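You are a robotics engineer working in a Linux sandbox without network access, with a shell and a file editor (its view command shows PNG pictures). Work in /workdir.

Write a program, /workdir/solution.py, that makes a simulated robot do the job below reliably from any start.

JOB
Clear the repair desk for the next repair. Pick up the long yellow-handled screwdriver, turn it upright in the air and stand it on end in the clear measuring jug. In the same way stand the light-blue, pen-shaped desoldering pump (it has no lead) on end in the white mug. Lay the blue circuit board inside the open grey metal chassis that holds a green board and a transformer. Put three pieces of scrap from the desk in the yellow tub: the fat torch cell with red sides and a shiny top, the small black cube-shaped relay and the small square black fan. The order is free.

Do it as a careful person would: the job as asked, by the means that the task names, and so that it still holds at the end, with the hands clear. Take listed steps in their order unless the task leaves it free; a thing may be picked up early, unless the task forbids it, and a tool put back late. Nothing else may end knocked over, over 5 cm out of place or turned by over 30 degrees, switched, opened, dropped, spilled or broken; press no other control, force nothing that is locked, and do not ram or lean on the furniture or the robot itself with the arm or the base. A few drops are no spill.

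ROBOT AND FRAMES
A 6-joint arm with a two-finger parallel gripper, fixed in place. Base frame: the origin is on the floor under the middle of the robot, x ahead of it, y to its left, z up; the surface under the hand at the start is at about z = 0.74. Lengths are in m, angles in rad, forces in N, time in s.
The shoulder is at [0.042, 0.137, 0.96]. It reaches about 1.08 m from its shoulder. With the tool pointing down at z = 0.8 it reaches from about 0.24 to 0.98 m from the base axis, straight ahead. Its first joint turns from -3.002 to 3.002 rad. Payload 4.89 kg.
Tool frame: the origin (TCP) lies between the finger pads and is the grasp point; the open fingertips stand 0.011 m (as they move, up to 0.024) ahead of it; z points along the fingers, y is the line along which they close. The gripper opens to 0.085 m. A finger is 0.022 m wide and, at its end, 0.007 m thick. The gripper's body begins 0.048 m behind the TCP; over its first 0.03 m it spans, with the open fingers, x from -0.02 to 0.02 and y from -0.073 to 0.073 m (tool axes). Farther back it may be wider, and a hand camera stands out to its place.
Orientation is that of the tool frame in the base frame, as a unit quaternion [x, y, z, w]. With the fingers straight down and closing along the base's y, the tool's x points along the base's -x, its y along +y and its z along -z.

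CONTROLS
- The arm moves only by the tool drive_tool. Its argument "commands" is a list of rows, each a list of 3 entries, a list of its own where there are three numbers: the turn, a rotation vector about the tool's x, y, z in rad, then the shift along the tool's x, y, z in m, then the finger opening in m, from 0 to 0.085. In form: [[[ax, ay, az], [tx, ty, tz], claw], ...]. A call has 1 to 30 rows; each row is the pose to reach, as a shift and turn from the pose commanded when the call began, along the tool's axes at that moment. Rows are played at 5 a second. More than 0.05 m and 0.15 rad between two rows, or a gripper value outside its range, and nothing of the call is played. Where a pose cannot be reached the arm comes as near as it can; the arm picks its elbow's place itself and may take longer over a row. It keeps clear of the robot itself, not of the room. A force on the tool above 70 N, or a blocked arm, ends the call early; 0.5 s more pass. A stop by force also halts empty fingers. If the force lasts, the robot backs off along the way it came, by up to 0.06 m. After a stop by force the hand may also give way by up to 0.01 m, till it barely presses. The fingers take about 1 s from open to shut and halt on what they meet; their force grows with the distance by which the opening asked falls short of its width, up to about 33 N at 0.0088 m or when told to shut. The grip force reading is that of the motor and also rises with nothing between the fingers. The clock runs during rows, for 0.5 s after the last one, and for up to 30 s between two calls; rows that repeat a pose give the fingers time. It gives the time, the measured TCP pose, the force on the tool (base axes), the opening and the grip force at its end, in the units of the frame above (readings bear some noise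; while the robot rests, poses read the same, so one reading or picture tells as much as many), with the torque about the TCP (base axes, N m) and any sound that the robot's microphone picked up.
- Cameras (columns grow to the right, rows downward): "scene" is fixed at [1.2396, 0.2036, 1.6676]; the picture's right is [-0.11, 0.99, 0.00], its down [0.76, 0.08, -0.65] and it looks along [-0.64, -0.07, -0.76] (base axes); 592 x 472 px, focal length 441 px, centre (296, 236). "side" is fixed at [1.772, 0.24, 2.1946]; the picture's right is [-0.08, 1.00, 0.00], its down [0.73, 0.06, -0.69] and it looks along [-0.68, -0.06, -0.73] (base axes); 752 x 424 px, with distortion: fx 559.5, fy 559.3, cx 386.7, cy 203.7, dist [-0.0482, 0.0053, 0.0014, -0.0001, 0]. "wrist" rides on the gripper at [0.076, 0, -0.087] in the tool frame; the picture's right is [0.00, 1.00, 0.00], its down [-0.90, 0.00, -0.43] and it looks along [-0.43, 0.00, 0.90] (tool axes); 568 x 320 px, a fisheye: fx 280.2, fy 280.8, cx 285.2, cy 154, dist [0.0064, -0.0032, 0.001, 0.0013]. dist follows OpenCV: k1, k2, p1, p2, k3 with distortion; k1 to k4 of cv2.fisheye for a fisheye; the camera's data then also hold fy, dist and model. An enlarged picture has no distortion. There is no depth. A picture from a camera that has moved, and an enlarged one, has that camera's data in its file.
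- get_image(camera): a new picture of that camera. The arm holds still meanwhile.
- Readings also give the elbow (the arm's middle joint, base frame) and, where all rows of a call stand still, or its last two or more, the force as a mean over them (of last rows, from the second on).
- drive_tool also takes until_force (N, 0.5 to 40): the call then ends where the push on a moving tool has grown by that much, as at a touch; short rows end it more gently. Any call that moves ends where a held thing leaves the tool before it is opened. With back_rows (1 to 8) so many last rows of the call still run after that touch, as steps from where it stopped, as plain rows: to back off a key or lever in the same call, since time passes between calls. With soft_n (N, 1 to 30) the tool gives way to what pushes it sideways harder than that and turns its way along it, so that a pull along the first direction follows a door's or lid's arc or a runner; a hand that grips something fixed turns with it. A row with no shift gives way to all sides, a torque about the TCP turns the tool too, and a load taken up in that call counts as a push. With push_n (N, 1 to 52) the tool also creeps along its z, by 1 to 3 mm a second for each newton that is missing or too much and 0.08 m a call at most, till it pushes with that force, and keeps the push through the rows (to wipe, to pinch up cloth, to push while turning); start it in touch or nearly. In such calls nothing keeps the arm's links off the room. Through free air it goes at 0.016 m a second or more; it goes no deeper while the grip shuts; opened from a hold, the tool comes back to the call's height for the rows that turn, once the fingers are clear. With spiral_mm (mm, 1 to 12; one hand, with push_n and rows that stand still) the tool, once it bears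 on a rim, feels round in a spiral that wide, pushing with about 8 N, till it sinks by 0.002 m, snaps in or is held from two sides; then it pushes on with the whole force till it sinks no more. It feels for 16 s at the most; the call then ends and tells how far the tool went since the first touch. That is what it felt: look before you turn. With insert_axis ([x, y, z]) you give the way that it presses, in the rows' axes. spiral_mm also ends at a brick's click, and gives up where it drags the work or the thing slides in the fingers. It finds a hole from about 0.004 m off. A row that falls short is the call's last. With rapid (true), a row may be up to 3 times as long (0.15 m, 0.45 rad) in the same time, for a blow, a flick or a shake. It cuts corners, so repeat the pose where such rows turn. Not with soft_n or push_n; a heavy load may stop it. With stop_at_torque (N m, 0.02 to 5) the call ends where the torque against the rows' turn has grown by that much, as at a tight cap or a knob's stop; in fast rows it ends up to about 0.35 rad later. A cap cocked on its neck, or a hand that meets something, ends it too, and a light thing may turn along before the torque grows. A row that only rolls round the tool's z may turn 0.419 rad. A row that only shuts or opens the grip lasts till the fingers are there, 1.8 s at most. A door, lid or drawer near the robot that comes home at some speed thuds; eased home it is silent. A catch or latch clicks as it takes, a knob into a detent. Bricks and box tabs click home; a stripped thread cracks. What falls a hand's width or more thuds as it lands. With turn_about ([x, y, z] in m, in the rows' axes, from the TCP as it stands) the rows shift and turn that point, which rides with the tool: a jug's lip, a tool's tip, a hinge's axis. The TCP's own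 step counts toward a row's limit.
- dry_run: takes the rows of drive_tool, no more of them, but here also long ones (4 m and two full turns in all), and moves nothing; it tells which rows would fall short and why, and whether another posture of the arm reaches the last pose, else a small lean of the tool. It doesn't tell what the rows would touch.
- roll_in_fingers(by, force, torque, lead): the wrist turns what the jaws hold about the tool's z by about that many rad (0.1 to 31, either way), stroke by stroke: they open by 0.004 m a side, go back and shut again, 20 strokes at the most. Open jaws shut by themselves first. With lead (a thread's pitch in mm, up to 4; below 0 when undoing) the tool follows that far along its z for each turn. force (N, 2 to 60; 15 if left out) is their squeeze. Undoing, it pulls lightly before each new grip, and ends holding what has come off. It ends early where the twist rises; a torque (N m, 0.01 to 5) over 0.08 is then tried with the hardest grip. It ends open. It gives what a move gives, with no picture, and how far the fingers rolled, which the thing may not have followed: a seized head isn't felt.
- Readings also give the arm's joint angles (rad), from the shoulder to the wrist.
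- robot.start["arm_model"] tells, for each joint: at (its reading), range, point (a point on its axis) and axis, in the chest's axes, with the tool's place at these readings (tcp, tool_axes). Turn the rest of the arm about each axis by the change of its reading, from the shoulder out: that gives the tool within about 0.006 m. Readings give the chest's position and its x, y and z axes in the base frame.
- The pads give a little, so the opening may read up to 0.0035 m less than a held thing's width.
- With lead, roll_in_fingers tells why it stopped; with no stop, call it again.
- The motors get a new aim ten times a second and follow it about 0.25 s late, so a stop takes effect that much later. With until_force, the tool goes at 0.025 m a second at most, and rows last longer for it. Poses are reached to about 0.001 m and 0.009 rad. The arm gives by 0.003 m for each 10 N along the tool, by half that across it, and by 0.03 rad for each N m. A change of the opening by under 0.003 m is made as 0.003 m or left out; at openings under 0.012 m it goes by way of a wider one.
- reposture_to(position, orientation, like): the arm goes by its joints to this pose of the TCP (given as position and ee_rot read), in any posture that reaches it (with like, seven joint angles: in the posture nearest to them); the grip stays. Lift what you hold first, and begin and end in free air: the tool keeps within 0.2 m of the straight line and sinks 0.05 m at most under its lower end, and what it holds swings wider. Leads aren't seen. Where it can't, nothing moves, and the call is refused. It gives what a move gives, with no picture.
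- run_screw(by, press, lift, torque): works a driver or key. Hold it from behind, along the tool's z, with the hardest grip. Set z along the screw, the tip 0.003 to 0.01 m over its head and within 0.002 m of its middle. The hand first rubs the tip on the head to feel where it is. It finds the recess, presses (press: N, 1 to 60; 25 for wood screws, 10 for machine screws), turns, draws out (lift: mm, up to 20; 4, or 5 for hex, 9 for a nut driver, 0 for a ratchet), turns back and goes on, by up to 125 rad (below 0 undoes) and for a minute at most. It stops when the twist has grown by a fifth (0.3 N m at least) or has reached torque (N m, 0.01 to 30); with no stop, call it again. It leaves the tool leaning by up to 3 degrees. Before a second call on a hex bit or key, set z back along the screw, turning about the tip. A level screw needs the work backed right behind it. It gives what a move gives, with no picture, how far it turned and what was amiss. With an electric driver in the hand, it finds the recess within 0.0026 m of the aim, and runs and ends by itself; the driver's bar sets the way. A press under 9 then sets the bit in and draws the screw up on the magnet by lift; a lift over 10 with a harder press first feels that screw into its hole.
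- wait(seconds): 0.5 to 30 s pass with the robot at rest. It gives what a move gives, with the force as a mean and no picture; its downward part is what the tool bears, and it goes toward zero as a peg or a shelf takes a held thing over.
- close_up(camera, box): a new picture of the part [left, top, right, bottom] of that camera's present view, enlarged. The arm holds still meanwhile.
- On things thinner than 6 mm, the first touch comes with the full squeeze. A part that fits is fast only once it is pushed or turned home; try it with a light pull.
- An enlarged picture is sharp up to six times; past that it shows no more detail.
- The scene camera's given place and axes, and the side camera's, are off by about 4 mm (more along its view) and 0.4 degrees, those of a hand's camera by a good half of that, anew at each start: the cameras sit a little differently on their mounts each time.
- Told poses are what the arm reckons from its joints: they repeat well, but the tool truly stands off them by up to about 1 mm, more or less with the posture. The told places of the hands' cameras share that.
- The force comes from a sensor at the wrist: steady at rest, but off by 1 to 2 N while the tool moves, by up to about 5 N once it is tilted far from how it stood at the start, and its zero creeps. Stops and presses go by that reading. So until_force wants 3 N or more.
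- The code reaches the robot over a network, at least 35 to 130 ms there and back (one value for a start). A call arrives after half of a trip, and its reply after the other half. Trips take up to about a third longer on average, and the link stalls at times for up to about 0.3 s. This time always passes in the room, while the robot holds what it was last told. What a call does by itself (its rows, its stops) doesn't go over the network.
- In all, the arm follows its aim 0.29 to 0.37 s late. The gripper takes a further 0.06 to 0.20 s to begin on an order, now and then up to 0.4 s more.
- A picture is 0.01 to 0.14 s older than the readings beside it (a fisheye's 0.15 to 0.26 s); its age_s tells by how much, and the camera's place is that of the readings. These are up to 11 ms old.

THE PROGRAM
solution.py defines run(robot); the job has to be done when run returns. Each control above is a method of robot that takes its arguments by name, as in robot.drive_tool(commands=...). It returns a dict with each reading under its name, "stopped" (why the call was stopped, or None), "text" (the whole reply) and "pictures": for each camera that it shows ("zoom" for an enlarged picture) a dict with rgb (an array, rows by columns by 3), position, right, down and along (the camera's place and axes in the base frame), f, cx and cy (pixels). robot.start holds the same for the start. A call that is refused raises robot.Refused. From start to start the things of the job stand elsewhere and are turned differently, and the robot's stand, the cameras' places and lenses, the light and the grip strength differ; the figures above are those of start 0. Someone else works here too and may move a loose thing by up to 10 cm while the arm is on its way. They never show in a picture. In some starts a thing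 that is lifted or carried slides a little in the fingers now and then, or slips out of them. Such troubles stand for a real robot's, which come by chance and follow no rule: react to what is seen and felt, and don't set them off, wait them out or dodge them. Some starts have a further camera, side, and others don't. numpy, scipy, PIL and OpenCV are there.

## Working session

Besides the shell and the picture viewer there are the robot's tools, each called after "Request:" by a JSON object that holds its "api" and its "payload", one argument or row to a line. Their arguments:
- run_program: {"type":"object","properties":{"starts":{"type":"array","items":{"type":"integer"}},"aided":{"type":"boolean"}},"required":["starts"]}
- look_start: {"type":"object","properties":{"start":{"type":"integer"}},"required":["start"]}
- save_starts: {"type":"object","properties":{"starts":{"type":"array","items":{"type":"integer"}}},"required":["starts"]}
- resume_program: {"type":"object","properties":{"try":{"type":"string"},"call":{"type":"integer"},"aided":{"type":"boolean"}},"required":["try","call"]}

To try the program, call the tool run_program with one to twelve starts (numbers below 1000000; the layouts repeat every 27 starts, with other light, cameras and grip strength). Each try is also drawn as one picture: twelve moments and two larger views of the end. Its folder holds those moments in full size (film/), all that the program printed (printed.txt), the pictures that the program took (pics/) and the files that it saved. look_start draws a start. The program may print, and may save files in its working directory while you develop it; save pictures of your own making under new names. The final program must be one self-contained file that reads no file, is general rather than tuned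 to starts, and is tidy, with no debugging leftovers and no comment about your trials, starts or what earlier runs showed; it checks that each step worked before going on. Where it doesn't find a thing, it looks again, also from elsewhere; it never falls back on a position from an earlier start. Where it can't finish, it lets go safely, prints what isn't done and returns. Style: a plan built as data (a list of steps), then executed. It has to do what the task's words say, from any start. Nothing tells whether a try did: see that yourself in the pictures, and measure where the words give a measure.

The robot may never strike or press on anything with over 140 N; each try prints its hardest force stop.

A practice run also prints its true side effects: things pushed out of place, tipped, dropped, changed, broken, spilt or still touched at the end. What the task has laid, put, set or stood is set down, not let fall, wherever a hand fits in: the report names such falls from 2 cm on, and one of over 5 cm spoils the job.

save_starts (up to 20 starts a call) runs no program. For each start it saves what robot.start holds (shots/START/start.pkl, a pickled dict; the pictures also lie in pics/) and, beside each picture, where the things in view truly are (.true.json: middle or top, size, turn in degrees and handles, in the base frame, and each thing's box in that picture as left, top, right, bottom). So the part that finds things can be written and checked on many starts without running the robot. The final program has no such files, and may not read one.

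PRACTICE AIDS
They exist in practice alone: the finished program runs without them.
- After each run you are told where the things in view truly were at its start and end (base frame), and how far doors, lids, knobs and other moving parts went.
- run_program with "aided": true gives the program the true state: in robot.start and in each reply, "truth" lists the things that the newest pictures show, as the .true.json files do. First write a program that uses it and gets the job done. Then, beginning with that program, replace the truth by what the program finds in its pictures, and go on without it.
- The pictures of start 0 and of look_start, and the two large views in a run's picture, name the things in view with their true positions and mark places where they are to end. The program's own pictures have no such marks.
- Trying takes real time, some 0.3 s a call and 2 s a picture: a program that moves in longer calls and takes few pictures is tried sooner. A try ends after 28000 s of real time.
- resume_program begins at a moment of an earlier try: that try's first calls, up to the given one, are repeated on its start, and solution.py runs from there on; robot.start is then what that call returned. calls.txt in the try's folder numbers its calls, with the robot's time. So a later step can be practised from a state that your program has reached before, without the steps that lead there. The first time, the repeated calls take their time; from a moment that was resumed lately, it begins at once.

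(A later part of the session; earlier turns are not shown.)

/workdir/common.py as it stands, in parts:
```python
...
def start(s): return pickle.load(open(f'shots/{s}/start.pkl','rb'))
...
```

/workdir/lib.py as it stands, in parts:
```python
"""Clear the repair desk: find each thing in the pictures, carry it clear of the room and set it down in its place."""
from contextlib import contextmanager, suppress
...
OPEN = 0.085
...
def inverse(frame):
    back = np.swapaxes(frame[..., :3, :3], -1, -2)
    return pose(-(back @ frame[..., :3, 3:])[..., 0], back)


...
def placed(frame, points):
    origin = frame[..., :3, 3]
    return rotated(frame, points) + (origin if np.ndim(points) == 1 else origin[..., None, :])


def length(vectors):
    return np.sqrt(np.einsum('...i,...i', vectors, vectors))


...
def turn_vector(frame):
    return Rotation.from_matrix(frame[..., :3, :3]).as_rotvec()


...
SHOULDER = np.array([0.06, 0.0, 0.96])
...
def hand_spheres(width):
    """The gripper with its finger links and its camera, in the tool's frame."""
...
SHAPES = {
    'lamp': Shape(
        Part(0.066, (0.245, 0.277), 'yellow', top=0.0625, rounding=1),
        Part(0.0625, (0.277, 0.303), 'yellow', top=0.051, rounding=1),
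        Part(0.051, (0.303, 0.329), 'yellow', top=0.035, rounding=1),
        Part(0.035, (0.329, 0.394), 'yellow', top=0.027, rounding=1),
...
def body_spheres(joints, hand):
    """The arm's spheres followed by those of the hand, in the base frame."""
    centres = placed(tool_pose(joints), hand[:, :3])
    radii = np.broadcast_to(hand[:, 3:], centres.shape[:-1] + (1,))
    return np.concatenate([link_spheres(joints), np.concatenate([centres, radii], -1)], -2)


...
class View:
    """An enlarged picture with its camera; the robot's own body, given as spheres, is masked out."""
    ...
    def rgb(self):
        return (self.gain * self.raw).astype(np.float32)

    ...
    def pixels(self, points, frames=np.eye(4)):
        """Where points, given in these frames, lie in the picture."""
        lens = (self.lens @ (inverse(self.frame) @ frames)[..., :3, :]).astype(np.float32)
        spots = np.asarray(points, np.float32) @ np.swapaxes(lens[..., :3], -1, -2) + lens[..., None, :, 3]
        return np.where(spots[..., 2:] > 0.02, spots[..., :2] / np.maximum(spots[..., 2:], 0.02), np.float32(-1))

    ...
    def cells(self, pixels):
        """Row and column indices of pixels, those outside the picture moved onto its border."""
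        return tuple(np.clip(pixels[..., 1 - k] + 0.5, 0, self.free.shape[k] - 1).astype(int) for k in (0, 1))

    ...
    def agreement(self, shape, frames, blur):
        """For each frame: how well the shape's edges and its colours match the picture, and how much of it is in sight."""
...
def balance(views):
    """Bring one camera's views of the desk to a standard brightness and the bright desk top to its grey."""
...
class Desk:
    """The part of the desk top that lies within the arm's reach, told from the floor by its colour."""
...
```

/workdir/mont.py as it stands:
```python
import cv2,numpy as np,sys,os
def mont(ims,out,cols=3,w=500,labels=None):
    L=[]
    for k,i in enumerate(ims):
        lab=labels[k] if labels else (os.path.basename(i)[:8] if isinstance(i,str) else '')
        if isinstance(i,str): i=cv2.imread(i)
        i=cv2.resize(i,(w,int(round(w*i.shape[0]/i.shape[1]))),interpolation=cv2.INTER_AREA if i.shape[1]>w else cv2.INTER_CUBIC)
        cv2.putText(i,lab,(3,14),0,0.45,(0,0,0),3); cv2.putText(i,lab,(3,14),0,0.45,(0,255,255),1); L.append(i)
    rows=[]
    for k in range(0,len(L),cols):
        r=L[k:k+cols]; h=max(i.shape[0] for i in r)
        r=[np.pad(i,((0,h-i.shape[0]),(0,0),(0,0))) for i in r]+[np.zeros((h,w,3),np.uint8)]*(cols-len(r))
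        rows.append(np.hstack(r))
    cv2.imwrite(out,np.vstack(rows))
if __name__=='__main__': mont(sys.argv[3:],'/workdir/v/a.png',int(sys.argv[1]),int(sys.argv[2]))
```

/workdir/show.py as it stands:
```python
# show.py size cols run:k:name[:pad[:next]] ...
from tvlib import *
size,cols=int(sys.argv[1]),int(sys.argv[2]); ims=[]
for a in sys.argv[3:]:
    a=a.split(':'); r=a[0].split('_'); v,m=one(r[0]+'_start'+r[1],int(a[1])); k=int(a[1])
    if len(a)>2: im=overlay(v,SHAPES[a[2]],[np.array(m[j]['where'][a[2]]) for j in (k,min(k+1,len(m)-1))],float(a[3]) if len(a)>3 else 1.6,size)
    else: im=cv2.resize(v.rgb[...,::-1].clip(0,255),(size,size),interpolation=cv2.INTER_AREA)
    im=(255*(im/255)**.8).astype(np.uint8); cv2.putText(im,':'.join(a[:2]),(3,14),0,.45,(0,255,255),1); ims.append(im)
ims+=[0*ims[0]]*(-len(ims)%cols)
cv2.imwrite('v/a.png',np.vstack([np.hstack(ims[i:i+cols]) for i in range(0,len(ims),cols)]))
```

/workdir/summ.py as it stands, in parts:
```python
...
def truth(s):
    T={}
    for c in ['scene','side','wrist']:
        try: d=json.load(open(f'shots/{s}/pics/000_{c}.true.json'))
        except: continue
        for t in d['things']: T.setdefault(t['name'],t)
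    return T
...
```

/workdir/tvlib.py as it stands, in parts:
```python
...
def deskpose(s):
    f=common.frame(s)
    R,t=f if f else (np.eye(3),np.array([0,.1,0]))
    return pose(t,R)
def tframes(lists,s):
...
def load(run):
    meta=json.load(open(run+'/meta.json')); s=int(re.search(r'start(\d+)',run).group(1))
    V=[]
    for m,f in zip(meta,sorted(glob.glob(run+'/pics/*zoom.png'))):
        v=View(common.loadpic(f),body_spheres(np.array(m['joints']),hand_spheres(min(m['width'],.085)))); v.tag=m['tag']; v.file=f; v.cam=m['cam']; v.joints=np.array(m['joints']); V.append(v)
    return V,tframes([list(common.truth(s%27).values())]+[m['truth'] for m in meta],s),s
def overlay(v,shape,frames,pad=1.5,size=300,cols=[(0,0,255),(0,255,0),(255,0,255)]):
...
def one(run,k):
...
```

View /workdir/v/a.png

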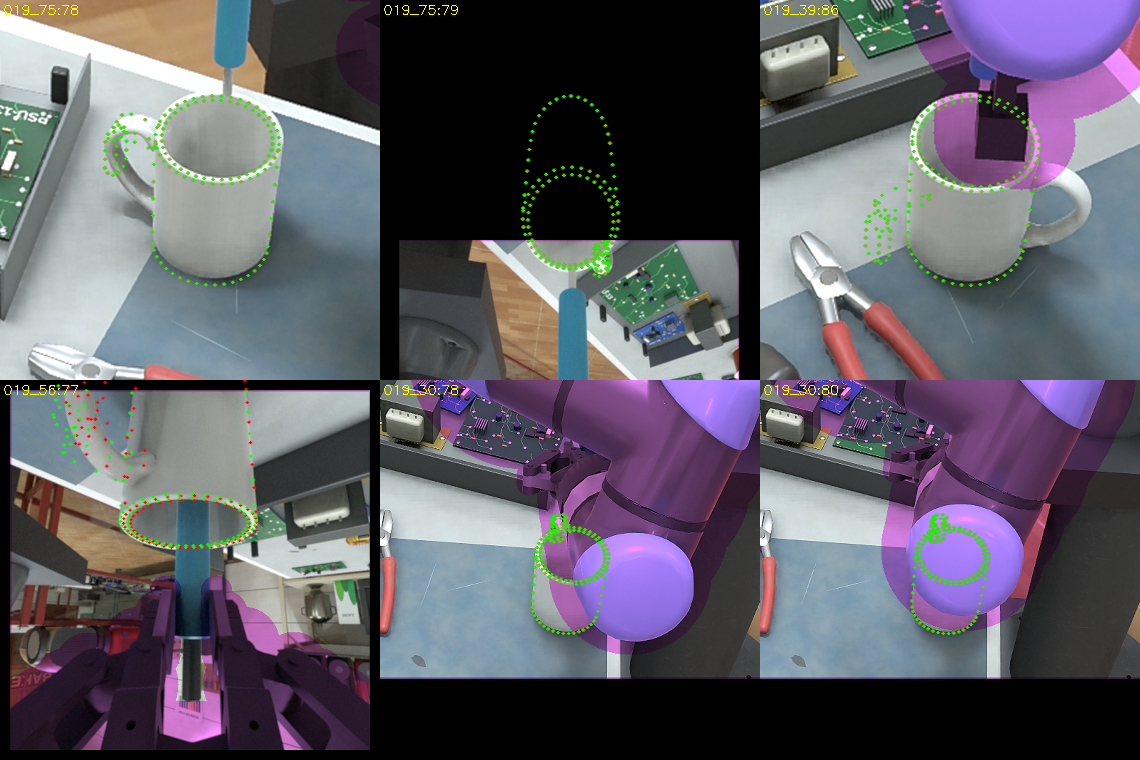

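```bash
cd /workdir && cat > t10.py <<'E'
from t8 import *
for run in sorted(sum([glob.glob('runs/'+a+'*') for a in ('015','018','019')],[])):
    m=json.load(open(run+'/meta.json')); s=int(run.split('start')[1]); T=tframes([list(common.truth(k).values()) for k in range(s%27,40,27)]+[x['truth'] for x in m[:16]],s%27); o=''
    for n in ('mug','jug'):
        E=[int(np.degrees(turn_vector(inverse(T[n])@np.array(x['where'][n]))[2])/20+100.5)*20-2000 for x in m[16:130] if n in x['where']]
        o+=' %s %s'%(n,[e for k,e in enumerate(E) if k==0 or e!=E[k-1]])
    print(run[5:],o)
run='019_start39'; m=json.load(open('runs/'+run+'/meta.json')); F=np.array(m[17]['where']['lamp']); ims=[]
for k in range(16):
    v,_=one(run,k); a=v.agreement(SHAPES['lamp'],F[None],.002)
    if a[2]>.05: print(k,np.round(a,2).ravel(),v.gain); ims+=[overlay(v,SHAPES['lamp'],[F],1.2,280)]
cv2.imwrite('v/a.png',np.hstack(ims[:4]))
E
OMP_NUM_THREADS=1 python3 t10.py
```

```text
015_start33  mug [0, 20] jug [0]
015_start34  mug [0] jug [0]
015_start37  mug [0] jug [0]
015_start38  mug [0] jug [0, 20]
015_start41  mug [0] jug [0]
015_start43  mug [0] jug [0]
015_start44  mug [0] jug [0, 20]
015_start52  mug [0, -20] jug [0, 20]
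018_start29  mug [0] jug [0]
018_start31  mug [0] jug [0, -140]
018_start32  mug [0] jug [0, -120, -140]
018_start42  mug [0] jug [0]
018_start46  mug [0, 20] jug [0]
018_start48  mug [0] jug [0]
018_start53  mug [0, 100] jug [0]
018_start79  mug [0, 20, 0] jug [0]
019_start106  mug [0, -20] jug [0, 20]
019_start30  mug [0] jug [0]
019_start35  mug [0] jug [0]
019_start36  mug [0, 180] jug [0]
019_start39  mug [0, -120, -140] jug [0]
019_start56  mug [0] jug [0]
019_start75  mug [0, -20] jug [0]
019_start80  mug [0] jug [0]
0 [0.76 0.98 0.54] [1.12394887 1.07727053 1.05917583]
1 [0.91 1.   0.13] [1.12394887 1.07727053 1.05917583]
```

View /workdir/v/a.png

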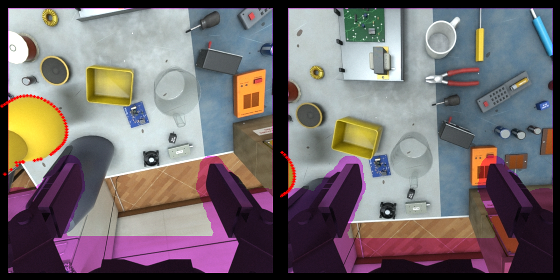

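```bash
cd /workdir && cat tc.py; cat tc3.py | head -30; python3 show.py 280 4 019_39:12 019_39:13 019_39:14 019_39:15; python3 - <<'E'
import cv2,glob,numpy as np
a=cv2.imread('v/a.png'); b=cv2.imread(glob.glob('shots/39/pics/*scene.png')[0]); b=cv2.resize(b,(351,280)); cv2.imwrite('v/a.png',np.hstack([b,a]))
E
```

```text
from tvlib import *
import lib
lib.note=lambda *a:None
def survey_views(run):
    V=[one(run,k)[0] for k in range(16)]; m=one(run,16)[1]
    return V,{k:np.array(v) for k,v in m[16]['where'].items()}
if __name__=='__main__':
    run='015_start52'; V,W=survey_views(run); s=52
    T=deskpose(s%27)@on_desk(.929,.383,np.pi/2); sh=SHAPES['cabinet']
    others=[(SHAPES[n],W[n]) for n in ('tub','chassis','mug','screwdriver','pump','lamp','steam cleaner')]
    V=[v.without(others) for v in V]
    print(T[:2,3],score(sh,V,np.array([T]),.002,.9),fit(sh,V,T,.02,.002)[1])
    ims=[]
    for k,v in enumerate(V):
        a=v.agreement(sh,T[None],.002)
        if a[2][0]>.15: print(k,np.round(np.ravel(a),2)); ims.append(overlay(v,sh,[T,W['cabinet']],9,300))
    ims+=[0*ims[0]]*(-len(ims)%4); cv2.imwrite('v/a.png',np.vstack([np.hstack(ims[i:i+4]) for i in range(0,len(ims),4)]))
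    desk=Desk(V); print(np.round(likely_spots(sh,V,desk.ground(.25),8)[:,:2],2).tolist())
from tc import *
R=sorted(glob.glob('runs/01[25]_*'))
for run in R[int(sys.argv[1])::2]:
    s=int(run.split('start')[1]); V,W=survey_views(run); D=deskpose(s%27); desk=Desk(V); o=[]
    K=['tub','chassis','mug','screwdriver','pump','lamp']
    for n,T in (('steam cleaner',D@on_desk(.859,-.308,-np.pi/2)),('cabinet',D@on_desk(.929,.383,np.pi/2))):
        V=[v.without([(SHAPES[k],W[k]) for k in K]) for v in V]; K.append(n); t=time.time()
        for rep in range(1+(n=='cabinet')):
            f=search(SHAPES[n],V,desk.ground(.25),.002); o.append('%s %dmm %.2f (%d/%d)'%(n[:3],1000*apart(f[0][0],T),f[0][1],sum(apart(g[0],f[0][0])<.015 for g in f),len(f)))
    print(run[5:],o,flush=True)
```

View /workdir/v/a.png

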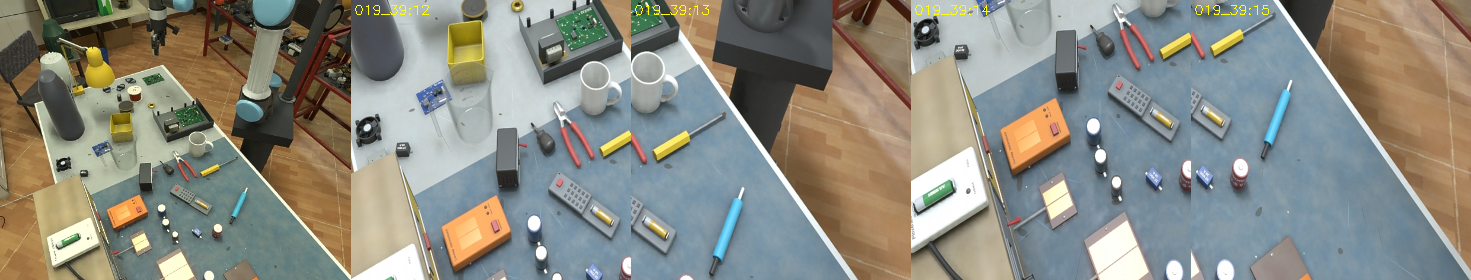

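Request:
{"api": "save_starts", "payload": {
  "starts": [200,201,202,203,204,205,206,207,208,209,210,211,212,213,214,215,216,217,218,219]
}}

```text
shots/200: start.pkl, pics/000_scene.true.json, pics/000_wrist.true.json, pics/000_side.true.json
shots/201: start.pkl, pics/000_scene.true.json, pics/000_wrist.true.json, pics/000_side.true.json
shots/202: start.pkl, pics/000_scene.true.json, pics/000_wrist.true.json, pics/000_side.true.json
shots/203: start.pkl, pics/000_scene.true.json, pics/000_wrist.true.json, pics/000_side.true.json
shots/204: start.pkl, pics/000_scene.true.json, pics/000_wrist.true.json, pics/000_side.true.json
shots/205: start.pkl, pics/000_scene.true.json, pics/000_wrist.true.json, pics/000_side.true.json
shots/206: start.pkl, pics/000_scene.true.json, pics/000_wrist.true.json, pics/000_side.true.json
shots/207: start.pkl, pics/000_scene.true.json, pics/000_wrist.true.json, pics/000_side.true.json
shots/208: start.pkl, pics/000_scene.true.json, pics/000_wrist.true.json, pics/000_side.true.json
shots/209: start.pkl, pics/000_scene.true.json, pics/000_wrist.true.json, pics/000_side.true.json
shots/210: start.pkl, pics/000_scene.true.json, pics/000_wrist.true.json, pics/000_side.true.json
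shots/211: start.pkl, pics/000_scene.true.json, pics/000_wrist.true.json, pics/000_side.true.json
shots/212: start.pkl, pics/000_scene.true.json, pics/000_wrist.true.json, pics/000_side.true.json
shots/213: start.pkl, pics/000_scene.true.json, pics/000_wrist.true.json, pics/000_side.true.json
shots/214: start.pkl, pics/000_scene.true.json, pics/000_wrist.true.json, pics/000_side.true.json
shots/215: start.pkl, pics/000_scene.true.json, pics/000_wrist.true.json, pics/000_side.true.json
shots/216: start.pkl, pics/000_scene.true.json, pics/000_wrist.true.json, pics/000_side.true.json
shots/217: start.pkl, pics/000_scene.true.json, pics/000_wrist.true.json, pics/000_side.true.json
shots/218: start.pkl, pics/000_scene.true.json, pics/000_wrist.true.json, pics/000_side.true.json
shots/219: start.pkl, pics/000_scene.true.json, pics/000_wrist.true.json, pics/000_side.true.json
```

Request:
{"api": "save_starts", "payload": {
  "starts": [220,221,222,223,224,225,226,227,228,229,230,231,232,233,234,235,236,237,238,239]
}}

```text
shots/220: start.pkl, pics/000_scene.true.json, pics/000_wrist.true.json, pics/000_side.true.json
shots/221: start.pkl, pics/000_scene.true.json, pics/000_wrist.true.json, pics/000_side.true.json
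shots/222: start.pkl, pics/000_scene.true.json, pics/000_wrist.true.json, pics/000_side.true.json
shots/223: start.pkl, pics/000_scene.true.json, pics/000_wrist.true.json, pics/000_side.true.json
shots/224: start.pkl, pics/000_scene.true.json, pics/000_wrist.true.json, pics/000_side.true.json
shots/225: start.pkl, pics/000_scene.true.json, pics/000_wrist.true.json, pics/000_side.true.json
shots/226: start.pkl, pics/000_scene.true.json, pics/000_wrist.true.json, pics/000_side.true.json
shots/227: start.pkl, pics/000_scene.true.json, pics/000_wrist.true.json, pics/000_side.true.json
shots/228: start.pkl, pics/000_scene.true.json, pics/000_wrist.true.json, pics/000_side.true.json
shots/229: start.pkl, pics/000_scene.true.json, pics/000_wrist.true.json, pics/000_side.true.json
shots/230: start.pkl, pics/000_scene.true.json, pics/000_wrist.true.json, pics/000_side.true.json
shots/231: start.pkl, pics/000_scene.true.json, pics/000_wrist.true.json, pics/000_side.true.json
shots/232: start.pkl, pics/000_scene.true.json, pics/000_wrist.true.json, pics/000_side.true.json
shots/233: start.pkl, pics/000_scene.true.json, pics/000_wrist.true.json, pics/000_side.true.json
shots/234: start.pkl, pics/000_scene.true.json, pics/000_wrist.true.json, pics/000_side.true.json
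shots/235: start.pkl, pics/000_scene.true.json, pics/000_wrist.true.json, pics/000_side.true.json
shots/236: start.pkl, pics/000_scene.true.json, pics/000_wrist.true.json, pics/000_side.true.json
shots/237: start.pkl, pics/000_scene.true.json, pics/000_wrist.true.json, pics/000_side.true.json
shots/238: start.pkl, pics/000_scene.true.json, pics/000_wrist.true.json, pics/000_side.true.json
shots/239: start.pkl, pics/000_scene.true.json, pics/000_wrist.true.json, pics/000_side.true.json
```

Request:
{"api": "save_starts", "payload": {
  "starts": [240,241,242,243,244,245,246,247,248,249,250,251,252,253,254,255,256,257,258,259]
}}

```text
shots/240: start.pkl, pics/000_scene.true.json, pics/000_wrist.true.json, pics/000_side.true.json
shots/241: start.pkl, pics/000_scene.true.json, pics/000_wrist.true.json, pics/000_side.true.json
shots/242: start.pkl, pics/000_scene.true.json, pics/000_wrist.true.json, pics/000_side.true.json
shots/243: start.pkl, pics/000_scene.true.json, pics/000_wrist.true.json, pics/000_side.true.json
shots/244: start.pkl, pics/000_scene.true.json, pics/000_wrist.true.json, pics/000_side.true.json
shots/245: start.pkl, pics/000_scene.true.json, pics/000_wrist.true.json, pics/000_side.true.json
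shots/246: start.pkl, pics/000_scene.true.json, pics/000_wrist.true.json, pics/000_side.true.json
shots/247: start.pkl, pics/000_scene.true.json, pics/000_wrist.true.json, pics/000_side.true.json
shots/248: start.pkl, pics/000_scene.true.json, pics/000_wrist.true.json, pics/000_side.true.json
shots/249: start.pkl, pics/000_scene.true.json, pics/000_wrist.true.json, pics/000_side.true.json
shots/250: start.pkl, pics/000_scene.true.json, pics/000_wrist.true.json, pics/000_side.true.json
shots/251: start.pkl, pics/000_scene.true.json, pics/000_wrist.true.json, pics/000_side.true.json
shots/252: start.pkl, pics/000_scene.true.json, pics/000_wrist.true.json, pics/000_side.true.json
shots/253: start.pkl, pics/000_scene.true.json, pics/000_wrist.true.json, pics/000_side.true.json
shots/254: start.pkl, pics/000_scene.true.json, pics/000_wrist.true.json, pics/000_side.true.json
shots/255: start.pkl, pics/000_scene.true.json, pics/000_wrist.true.json, pics/000_side.true.json
shots/256: start.pkl, pics/000_scene.true.json, pics/000_wrist.true.json, pics/000_side.true.json
shots/257: start.pkl, pics/000_scene.true.json, pics/000_wrist.true.json, pics/000_side.true.json
shots/258: start.pkl, pics/000_scene.true.json, pics/000_wrist.true.json, pics/000_side.true.json
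shots/259: start.pkl, pics/000_scene.true.json, pics/000_wrist.true.json, pics/000_side.true.json
```

```bash
cd /workdir; cat common.py | head -40; cat > t10.py <<'E'
from tvlib import *
S=list(range(40))+list(range(200,260)); ims=[]
for s in S:
    st=common.start(s); v=View(st['pictures']['scene'],np.zeros((0,4))); D=deskpose(s%27)
    d=Desk([v]); P=placed(inverse(D),d.points.reshape(-1,3)).reshape(d.points.shape)
    true=(P[...,0]>.18)&(P[...,0]<1)&(P[...,1]>-.6)&(P[...,1]<1.18); near=(length(d.points[...,:2]-SHOULDER[:2])<1.1)
    c=v.cells(v.pixels(d.points)); r,g,b=np.moveaxis(cv2.blur(v.rgb,(5,5))[c]+.5,-1,0); vis=v.beside_robot[c]>0
    white=true&(P[...,1]<.1)&vis; floor=~ndimage.binary_dilation(true,iterations=5)&vis&near
    cov=(d.beyond[true&near]<0).mean(); ex=((d.beyond<0)&~true).sum()/(true&near).sum()
    if cov<.86 or ex>.3 or np.median((b/r)[white])<.96: print(s,'cover %.2f extra %.2f'%(cov,ex),'vis %.2f'%vis[true&near].mean(),'white',np.percentile((b/r)[white],(25,50)).round(2),'floor',np.percentile((b/r)[floor],(25,50,75)).round(2))
    ims.append(cv2.resize(st['pictures']['scene']['rgb'][...,::-1],(140,112),interpolation=cv2.INTER_AREA)); cv2.putText(ims[-1],str(s),(2,12),0,.4,(0,255,255))
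cv2.imwrite('v/a.png',np.vstack([np.hstack(ims[i:i+10]) for i in range(40,100,10)]))
E
OMP_NUM_THREADS=1 python3 t10.py
```

```text
import json,glob,pickle,cv2
import numpy as np
from summ import truth
REF={'pliers':([0.457,0.174],-90),'remote tester':([0.645,0.175],-115),'stubby screwdriver':([0.54,0.15],-80),'open-backed remote':([0.52,0.34],-152),'ring choke':([0.4215,-0.2585],94),'speaker driver':([0.555,-0.297],-129),'thick copper wire spool':([0.473,-0.367],-41)}
def frame(s):
    T={}
    for k in range(s%27,200,27):
        try: T.update(truth(k))
        except: pass
    for n,(p,y) in REF.items():
        if n in T:
            a=np.radians(round((T[n]['yaw']-y)/45)*45); R=np.array([[np.cos(a),-np.sin(a),0],[np.sin(a),np.cos(a),0],[0,0,1]])
            t=np.array(T[n]['centre'][:2]+[0])-R@np.array(p+[0])
            o=np.round(R.T@t/0.05)*0.05
            return R,R@o
def start(s): return pickle.load(open(f'shots/{s}/start.pkl','rb'))
def proj(p,X):
    d=np.asarray(X,float)-p['position']; x,y,z=d@p['right'],d@p['down'],d@p['along']
    z=np.maximum(z,1e-3); x=x/z;y=y/z
    m=p.get('model')
    if m=='fisheye':
        r=np.hypot(x,y)+1e-9; t=np.arctan(r); k=p['dist']; s=t*(1+k[0]*t**2+k[1]*t**4+k[2]*t**6+k[3]*t**8)/r; x=x*s;y=y*s
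    elif m=='radial':
        k=p['dist']; r2=np.minimum(x*x+y*y,2); s=1+k[0]*r2+k[1]*r2**2
        x,y=x*s+2*k[2]*x*y+k[3]*(r2+2*x*x),y*s+k[2]*(r2+2*y*y)+2*k[3]*x*y
    return np.stack([p['f']*x+p['cx'],p.get('fy',p['f'])*y+p['cy']],-1)
def loadpic(f):
    p=json.load(open(f[:-4]+'.json')); p={k:(np.array(v) if isinstance(v,list) else v) for k,v in p.items()}; p['rgb']=cv2.imread(f)[...,::-1].copy(); return p
def plane(p,O,U,V,ur,vr,res,grid=0.01):
    u=np.arange(*ur,res); v=np.arange(*vr,res)
    X=np.array(O)+u[None,:,None]*np.array(U)+v[:,None,None]*np.array(V); uv=proj(p,X).astype(np.float32)
    im=cv2.remap(p['rgb'][...,::-1].copy(),uv[...,0],uv[...,1],cv2.INTER_CUBIC)
    if grid:
        o=im.copy()
        for k in range(int(np.ceil(ur[0]/grid)),int(ur[1]/grid)+1):
            x=int(round((k*grid-ur[0])/res)); cv2.line(o,(x,0),(x,len(v)),(0,0,255) if k%5==0 else (255,255,0),1)
        for k in range(int(np.ceil(vr[0]/grid)),int(vr[1]/grid)+1):
            y=int(round((k*grid-vr[0])/res)); cv2.line(o,(0,y),(len(u),y),(0,0,255) if k%5==0 else (255,255,0),1)
        im=cv2.addWeighted(im,0.65,o,0.35,0); cv2.circle(im,(int(-ur[0]/res),int(-vr[0]/res)),4,(0,255,0),1)
    return im
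1 cover 0.76 extra 0.00 vis 0.77 white [1.14 1.16] floor [0.57 0.68 1.12]
2 cover 0.77 extra 0.00 vis 0.80 white [1.09 1.11] floor [0.53 0.64 1.08]
3 cover 0.76 extra 0.05 vis 0.77 white [0.98 1.  ] floor [0.5  0.57 0.9 ]
5 cover 0.75 extra 0.01 vis 0.76 white [1.03 1.05] floor [0.53 0.63 0.98]
6 cover 0.83 extra 0.03 vis 0.83 white [1.02 1.08] floor [0.58 0.67 1.06]
7 cover 0.76 extra 0.02 vis 0.77 white [1.   1.02] floor [0.48 0.57 0.89]
9 cover 0.76 extra 0.59 vis 0.77 white [1.11 1.13] floor [0.56 1.06 1.18]
10 cover 0.79 extra 0.66 vis 0.82 white [0.99 1.01] floor [0.5  0.94 1.02]
13 cover 0.75 extra 0.02 vis 0.84 white [1.01 1.05] floor [0.52 0.63 0.93]
14 cover 0.77 extra 0.02 vis 0.79 white [0.99 1.  ] floor [0.47 0.56 0.91]
15 cover 0.71 extra 0.03 vis 0.78 white [0.98 1.  ] floor [0.49 0.57 0.92]
16 cover 0.76 extra 0.01 vis 0.79 white [1.04 1.07] floor [0.53 0.62 1.02]
17 cover 0.77 extra 0.03 vis 0.84 white [1.05 1.08] floor [0.55 0.66 1.02]
19 cover 0.78 extra 0.03 vis 0.83 white [1.03 1.07] floor [0.55 0.7  1.  ]
22 cover 0.73 extra 0.01 vis 0.85 white [1.03 1.05] floor [0.53 0.64 0.92]
23 cover 0.66 extra 0.01 vis 0.71 white [1.08 1.12] floor [0.57 0.68 1.08]
24 cover 0.79 extra 0.05 vis 0.83 white [1.04 1.05] floor [0.52 0.99 1.11]
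25 cover 0.78 extra 0.03 vis 0.82 white [1.03 1.05] floor [0.55 0.65 0.98]
26 cover 0.73 extra 0.37 vis 0.75 white [1.06 1.08] floor [0.52 0.9  1.08]
27 cover 0.82 extra 0.11 vis 0.83 white [1.05 1.07] floor [0.52 0.65 1.06]
32 cover 0.81 extra 0.01 vis 0.83 white [1.03 1.06] floor [0.56 0.64 0.98]
33 cover 0.76 extra 0.06 vis 0.79 white [1.11 1.13] floor [0.54 0.59 1.09]
35 cover 0.81 extra 0.00 vis 0.86 white [1.   1.05] floor [0.54 0.63 0.93]
36 cover 0.85 extra 0.03 vis 0.88 white [1.01 1.04] floor [0.53 0.61 0.93]
39 cover 0.30 extra 0.00 vis 0.77 white [0.89 0.91] floor [0.41 0.46 0.76]
201 cover 0.76 extra 0.04 vis 0.79 white [1.01 1.02] floor [0.51 0.95 1.08]
205 cover 0.83 extra 0.54 vis 0.85 white [1.07 1.09] floor [0.54 0.75 1.08]
209 cover 0.76 extra 0.02 vis 0.82 white [1.04 1.07] floor [0.54 0.63 0.99]
215 cover 0.76 extra 0.03 vis 0.81 white [1.09 1.11] floor [0.54 0.64 1.04]
216 cover 0.81 extra 0.03 vis 0.87 white [0.98 1.  ] floor [0.5  0.63 0.92]
217 cover 0.81 extra 0.01 vis 0.85 white [1.03 1.07] floor [0.56 0.65 0.99]
218 cover 0.77 extra 0.01 vis 0.78 white [1.05 1.07] floor [0.52 0.59 0.96]
220 cover 0.81 extra 0.00 vis 0.83 white [1.03 1.06] floor [0.5  0.61 0.97]
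222 cover 0.79 extra 0.03 vis 0.85 white [1.05 1.07] floor [0.53 0.63 0.99]
223 cover 0.75 extra 0.02 vis 0.78 white [1.11 1.18] floor [0.62 0.71 1.12]
225 cover 0.84 extra 0.03 vis 0.87 white [1.04 1.06] floor [0.52 0.62 1.02]
227 cover 0.70 extra 0.03 vis 0.75 white [1.   1.04] floor [0.53 0.62 0.95]
228 cover 0.76 extra 0.01 vis 0.80 white [1.04 1.05] floor [0.51 0.54 0.81]
229 cover 0.85 extra 0.03 vis 0.91 white [1.01 1.03] floor [0.57 0.74 1.08]
232 cover 0.79 extra 0.07 vis 0.78 white [1.1  1.12] floor [0.55 0.66 1.08]
235 cover 0.81 extra 0.02 vis 0.82 white [1.06 1.07] floor [0.5  0.6  0.91]
238 cover 0.86 extra 0.01 vis 0.87 white [1.09 1.11] floor [0.54 0.63 1.06]
239 cover 0.75 extra 0.01 vis 0.79 white [1.04 1.07] floor [0.53 0.64 0.98]
241 cover 0.81 extra 0.00 vis 0.82 white [1.   1.02] floor [0.48 0.57 0.91]
242 cover 0.74 extra 0.03 vis 0.79 white [1.1  1.12] floor [0.54 0.61 0.98]
243 cover 0.79 extra 0.01 vis 0.81 white [1.12 1.14] floor [0.55 0.66 1.09]
245 cover 0.71 extra 0.01 vis 0.75 white [0.95 0.97] floor [0.49 0.59 0.9 ]
246 cover 0.86 extra 0.85 vis 0.88 white [0.99 1.02] floor [0.49 0.78 1.02]
247 cover 0.66 extra 0.03 vis 0.73 white [0.96 0.99] floor [0.49 0.58 0.9 ]
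248 cover 0.74 extra 0.00 vis 0.75 white [1.06 1.07] floor [0.53 0.64 1.04]
249 cover 0.80 extra 0.06 vis 0.81 white [1.08 1.1 ] floor [0.55 0.64 1.03]
250 cover 0.78 extra 0.00 vis 0.79 white [1.01 1.03] floor [0.5  0.63 0.99]
253 cover 0.70 extra 0.01 vis 0.75 white [1.04 1.06] floor [0.54 0.64 0.99]
259 cover 0.79 extra 0.00 vis 0.80 white [1.11 1.14] floor [0.55 0.65 1.15]
```

View /workdir/v/a.png

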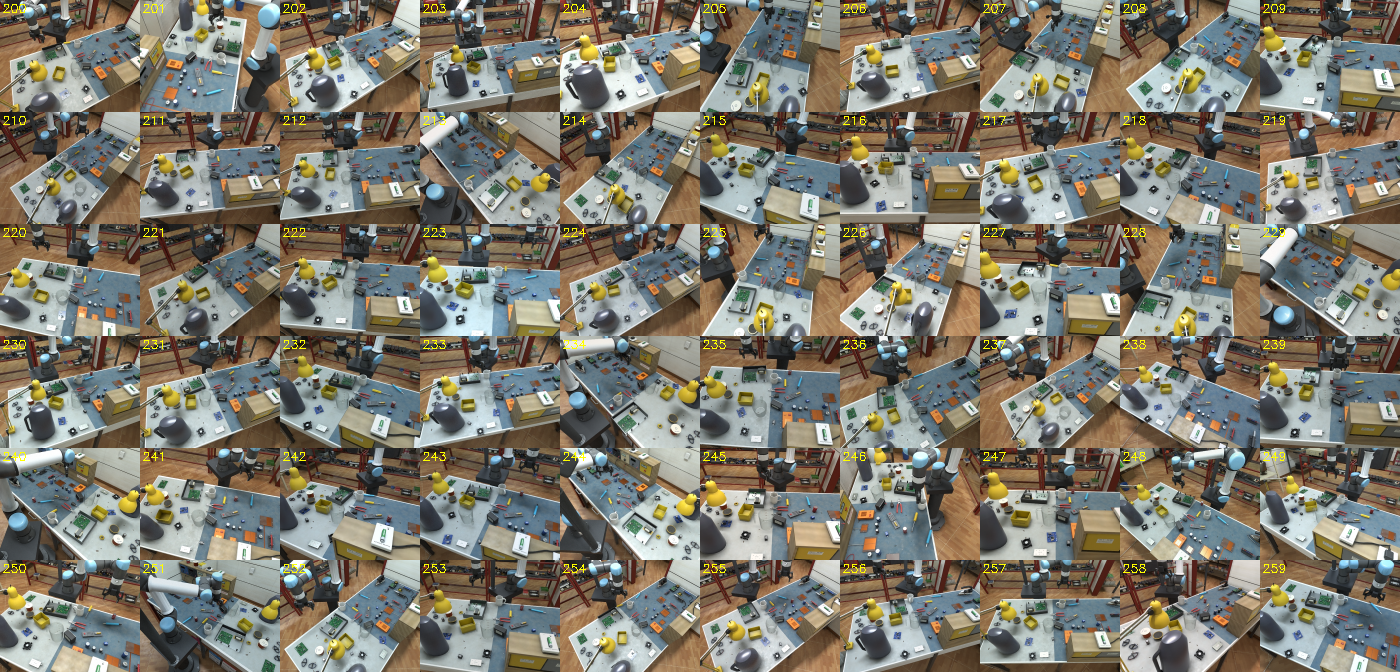

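```bash
cd /workdir && cat > t10.py <<'E'
from tvlib import *
S=list(range(40))+list(range(200,260)); ims=[]; W=[]
for s in S:
    st=common.start(s); v=View(st['pictures']['scene'],body_spheres(np.delete(st['joint angles'],2),hand_spheres(OPEN))); D=deskpose(s%27); balance([v])
    d=Desk([v]); P=placed(inverse(D),d.points.reshape(-1,3)).reshape(d.points.shape)
    true=(P[...,0]>.18)&(P[...,0]<1)&(P[...,1]>-.6)&(P[...,1]<1.18); near=(length(d.points[...,:2]-SHOULDER[:2])<1.1)
    c=v.cells(v.pixels(d.points)); r,g,b=np.moveaxis(cv2.blur(v.rgb,(5,5))[c]+.5,-1,0); vis=v.beside_robot[c]>0
    white=true&(P[...,1]<.1)&vis; floor=~ndimage.binary_dilation(true,iterations=5)&vis&near
    cov=(d.beyond[true&near]<0).mean(); ex=((d.beyond<0)&~true).sum()/(true&near).sum(); W.append(np.median((b/r)[white]))
    if cov<.68 or ex>.2 or W[-1]<.99:
        print(s,'cover %.2f extra %.2f'%(cov,ex),'vis %.2f'%vis[true&near].mean(),'white',np.percentile((b/r)[white],(25,50)).round(2),'floor',np.percentile((b/r)[floor],(25,50,75)).round(2))
        im=(v.rgb[c].clip(0,255)*vis[...,None]).astype(np.uint8)[...,::-1].copy(); im[np.abs(d.beyond)<.011]=(0,0,255); ims.append(cv2.resize(im,(280,280),interpolation=cv2.INTER_AREA))
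print(np.percentile(W,(0,5,50,95,100)))
ims+=[0*ims[0]]*(-len(ims)%5); cv2.imwrite('v/a.png',np.vstack([np.hstack(ims[i:i+5]) for i in range(0,min(10,len(ims)),5)]))
E
OMP_NUM_THREADS=1 python3 t10.py
```

```text
23 cover 0.66 extra 0.00 vis 0.71 white [1.01 1.05] floor [0.53 0.6  0.96]
229 cover 0.68 extra 0.01 vis 0.74 white [1.03 1.05] floor [0.54 0.68 1.11]
247 cover 0.66 extra 0.03 vis 0.73 white [1.03 1.05] floor [0.5  0.59 0.86]
251 cover 0.61 extra 0.03 vis 0.57 white [1.04 1.06] floor [0.61 0.84 1.09]
[1.04767323 1.0515743  1.0555163  1.07796031 1.16196012]
```

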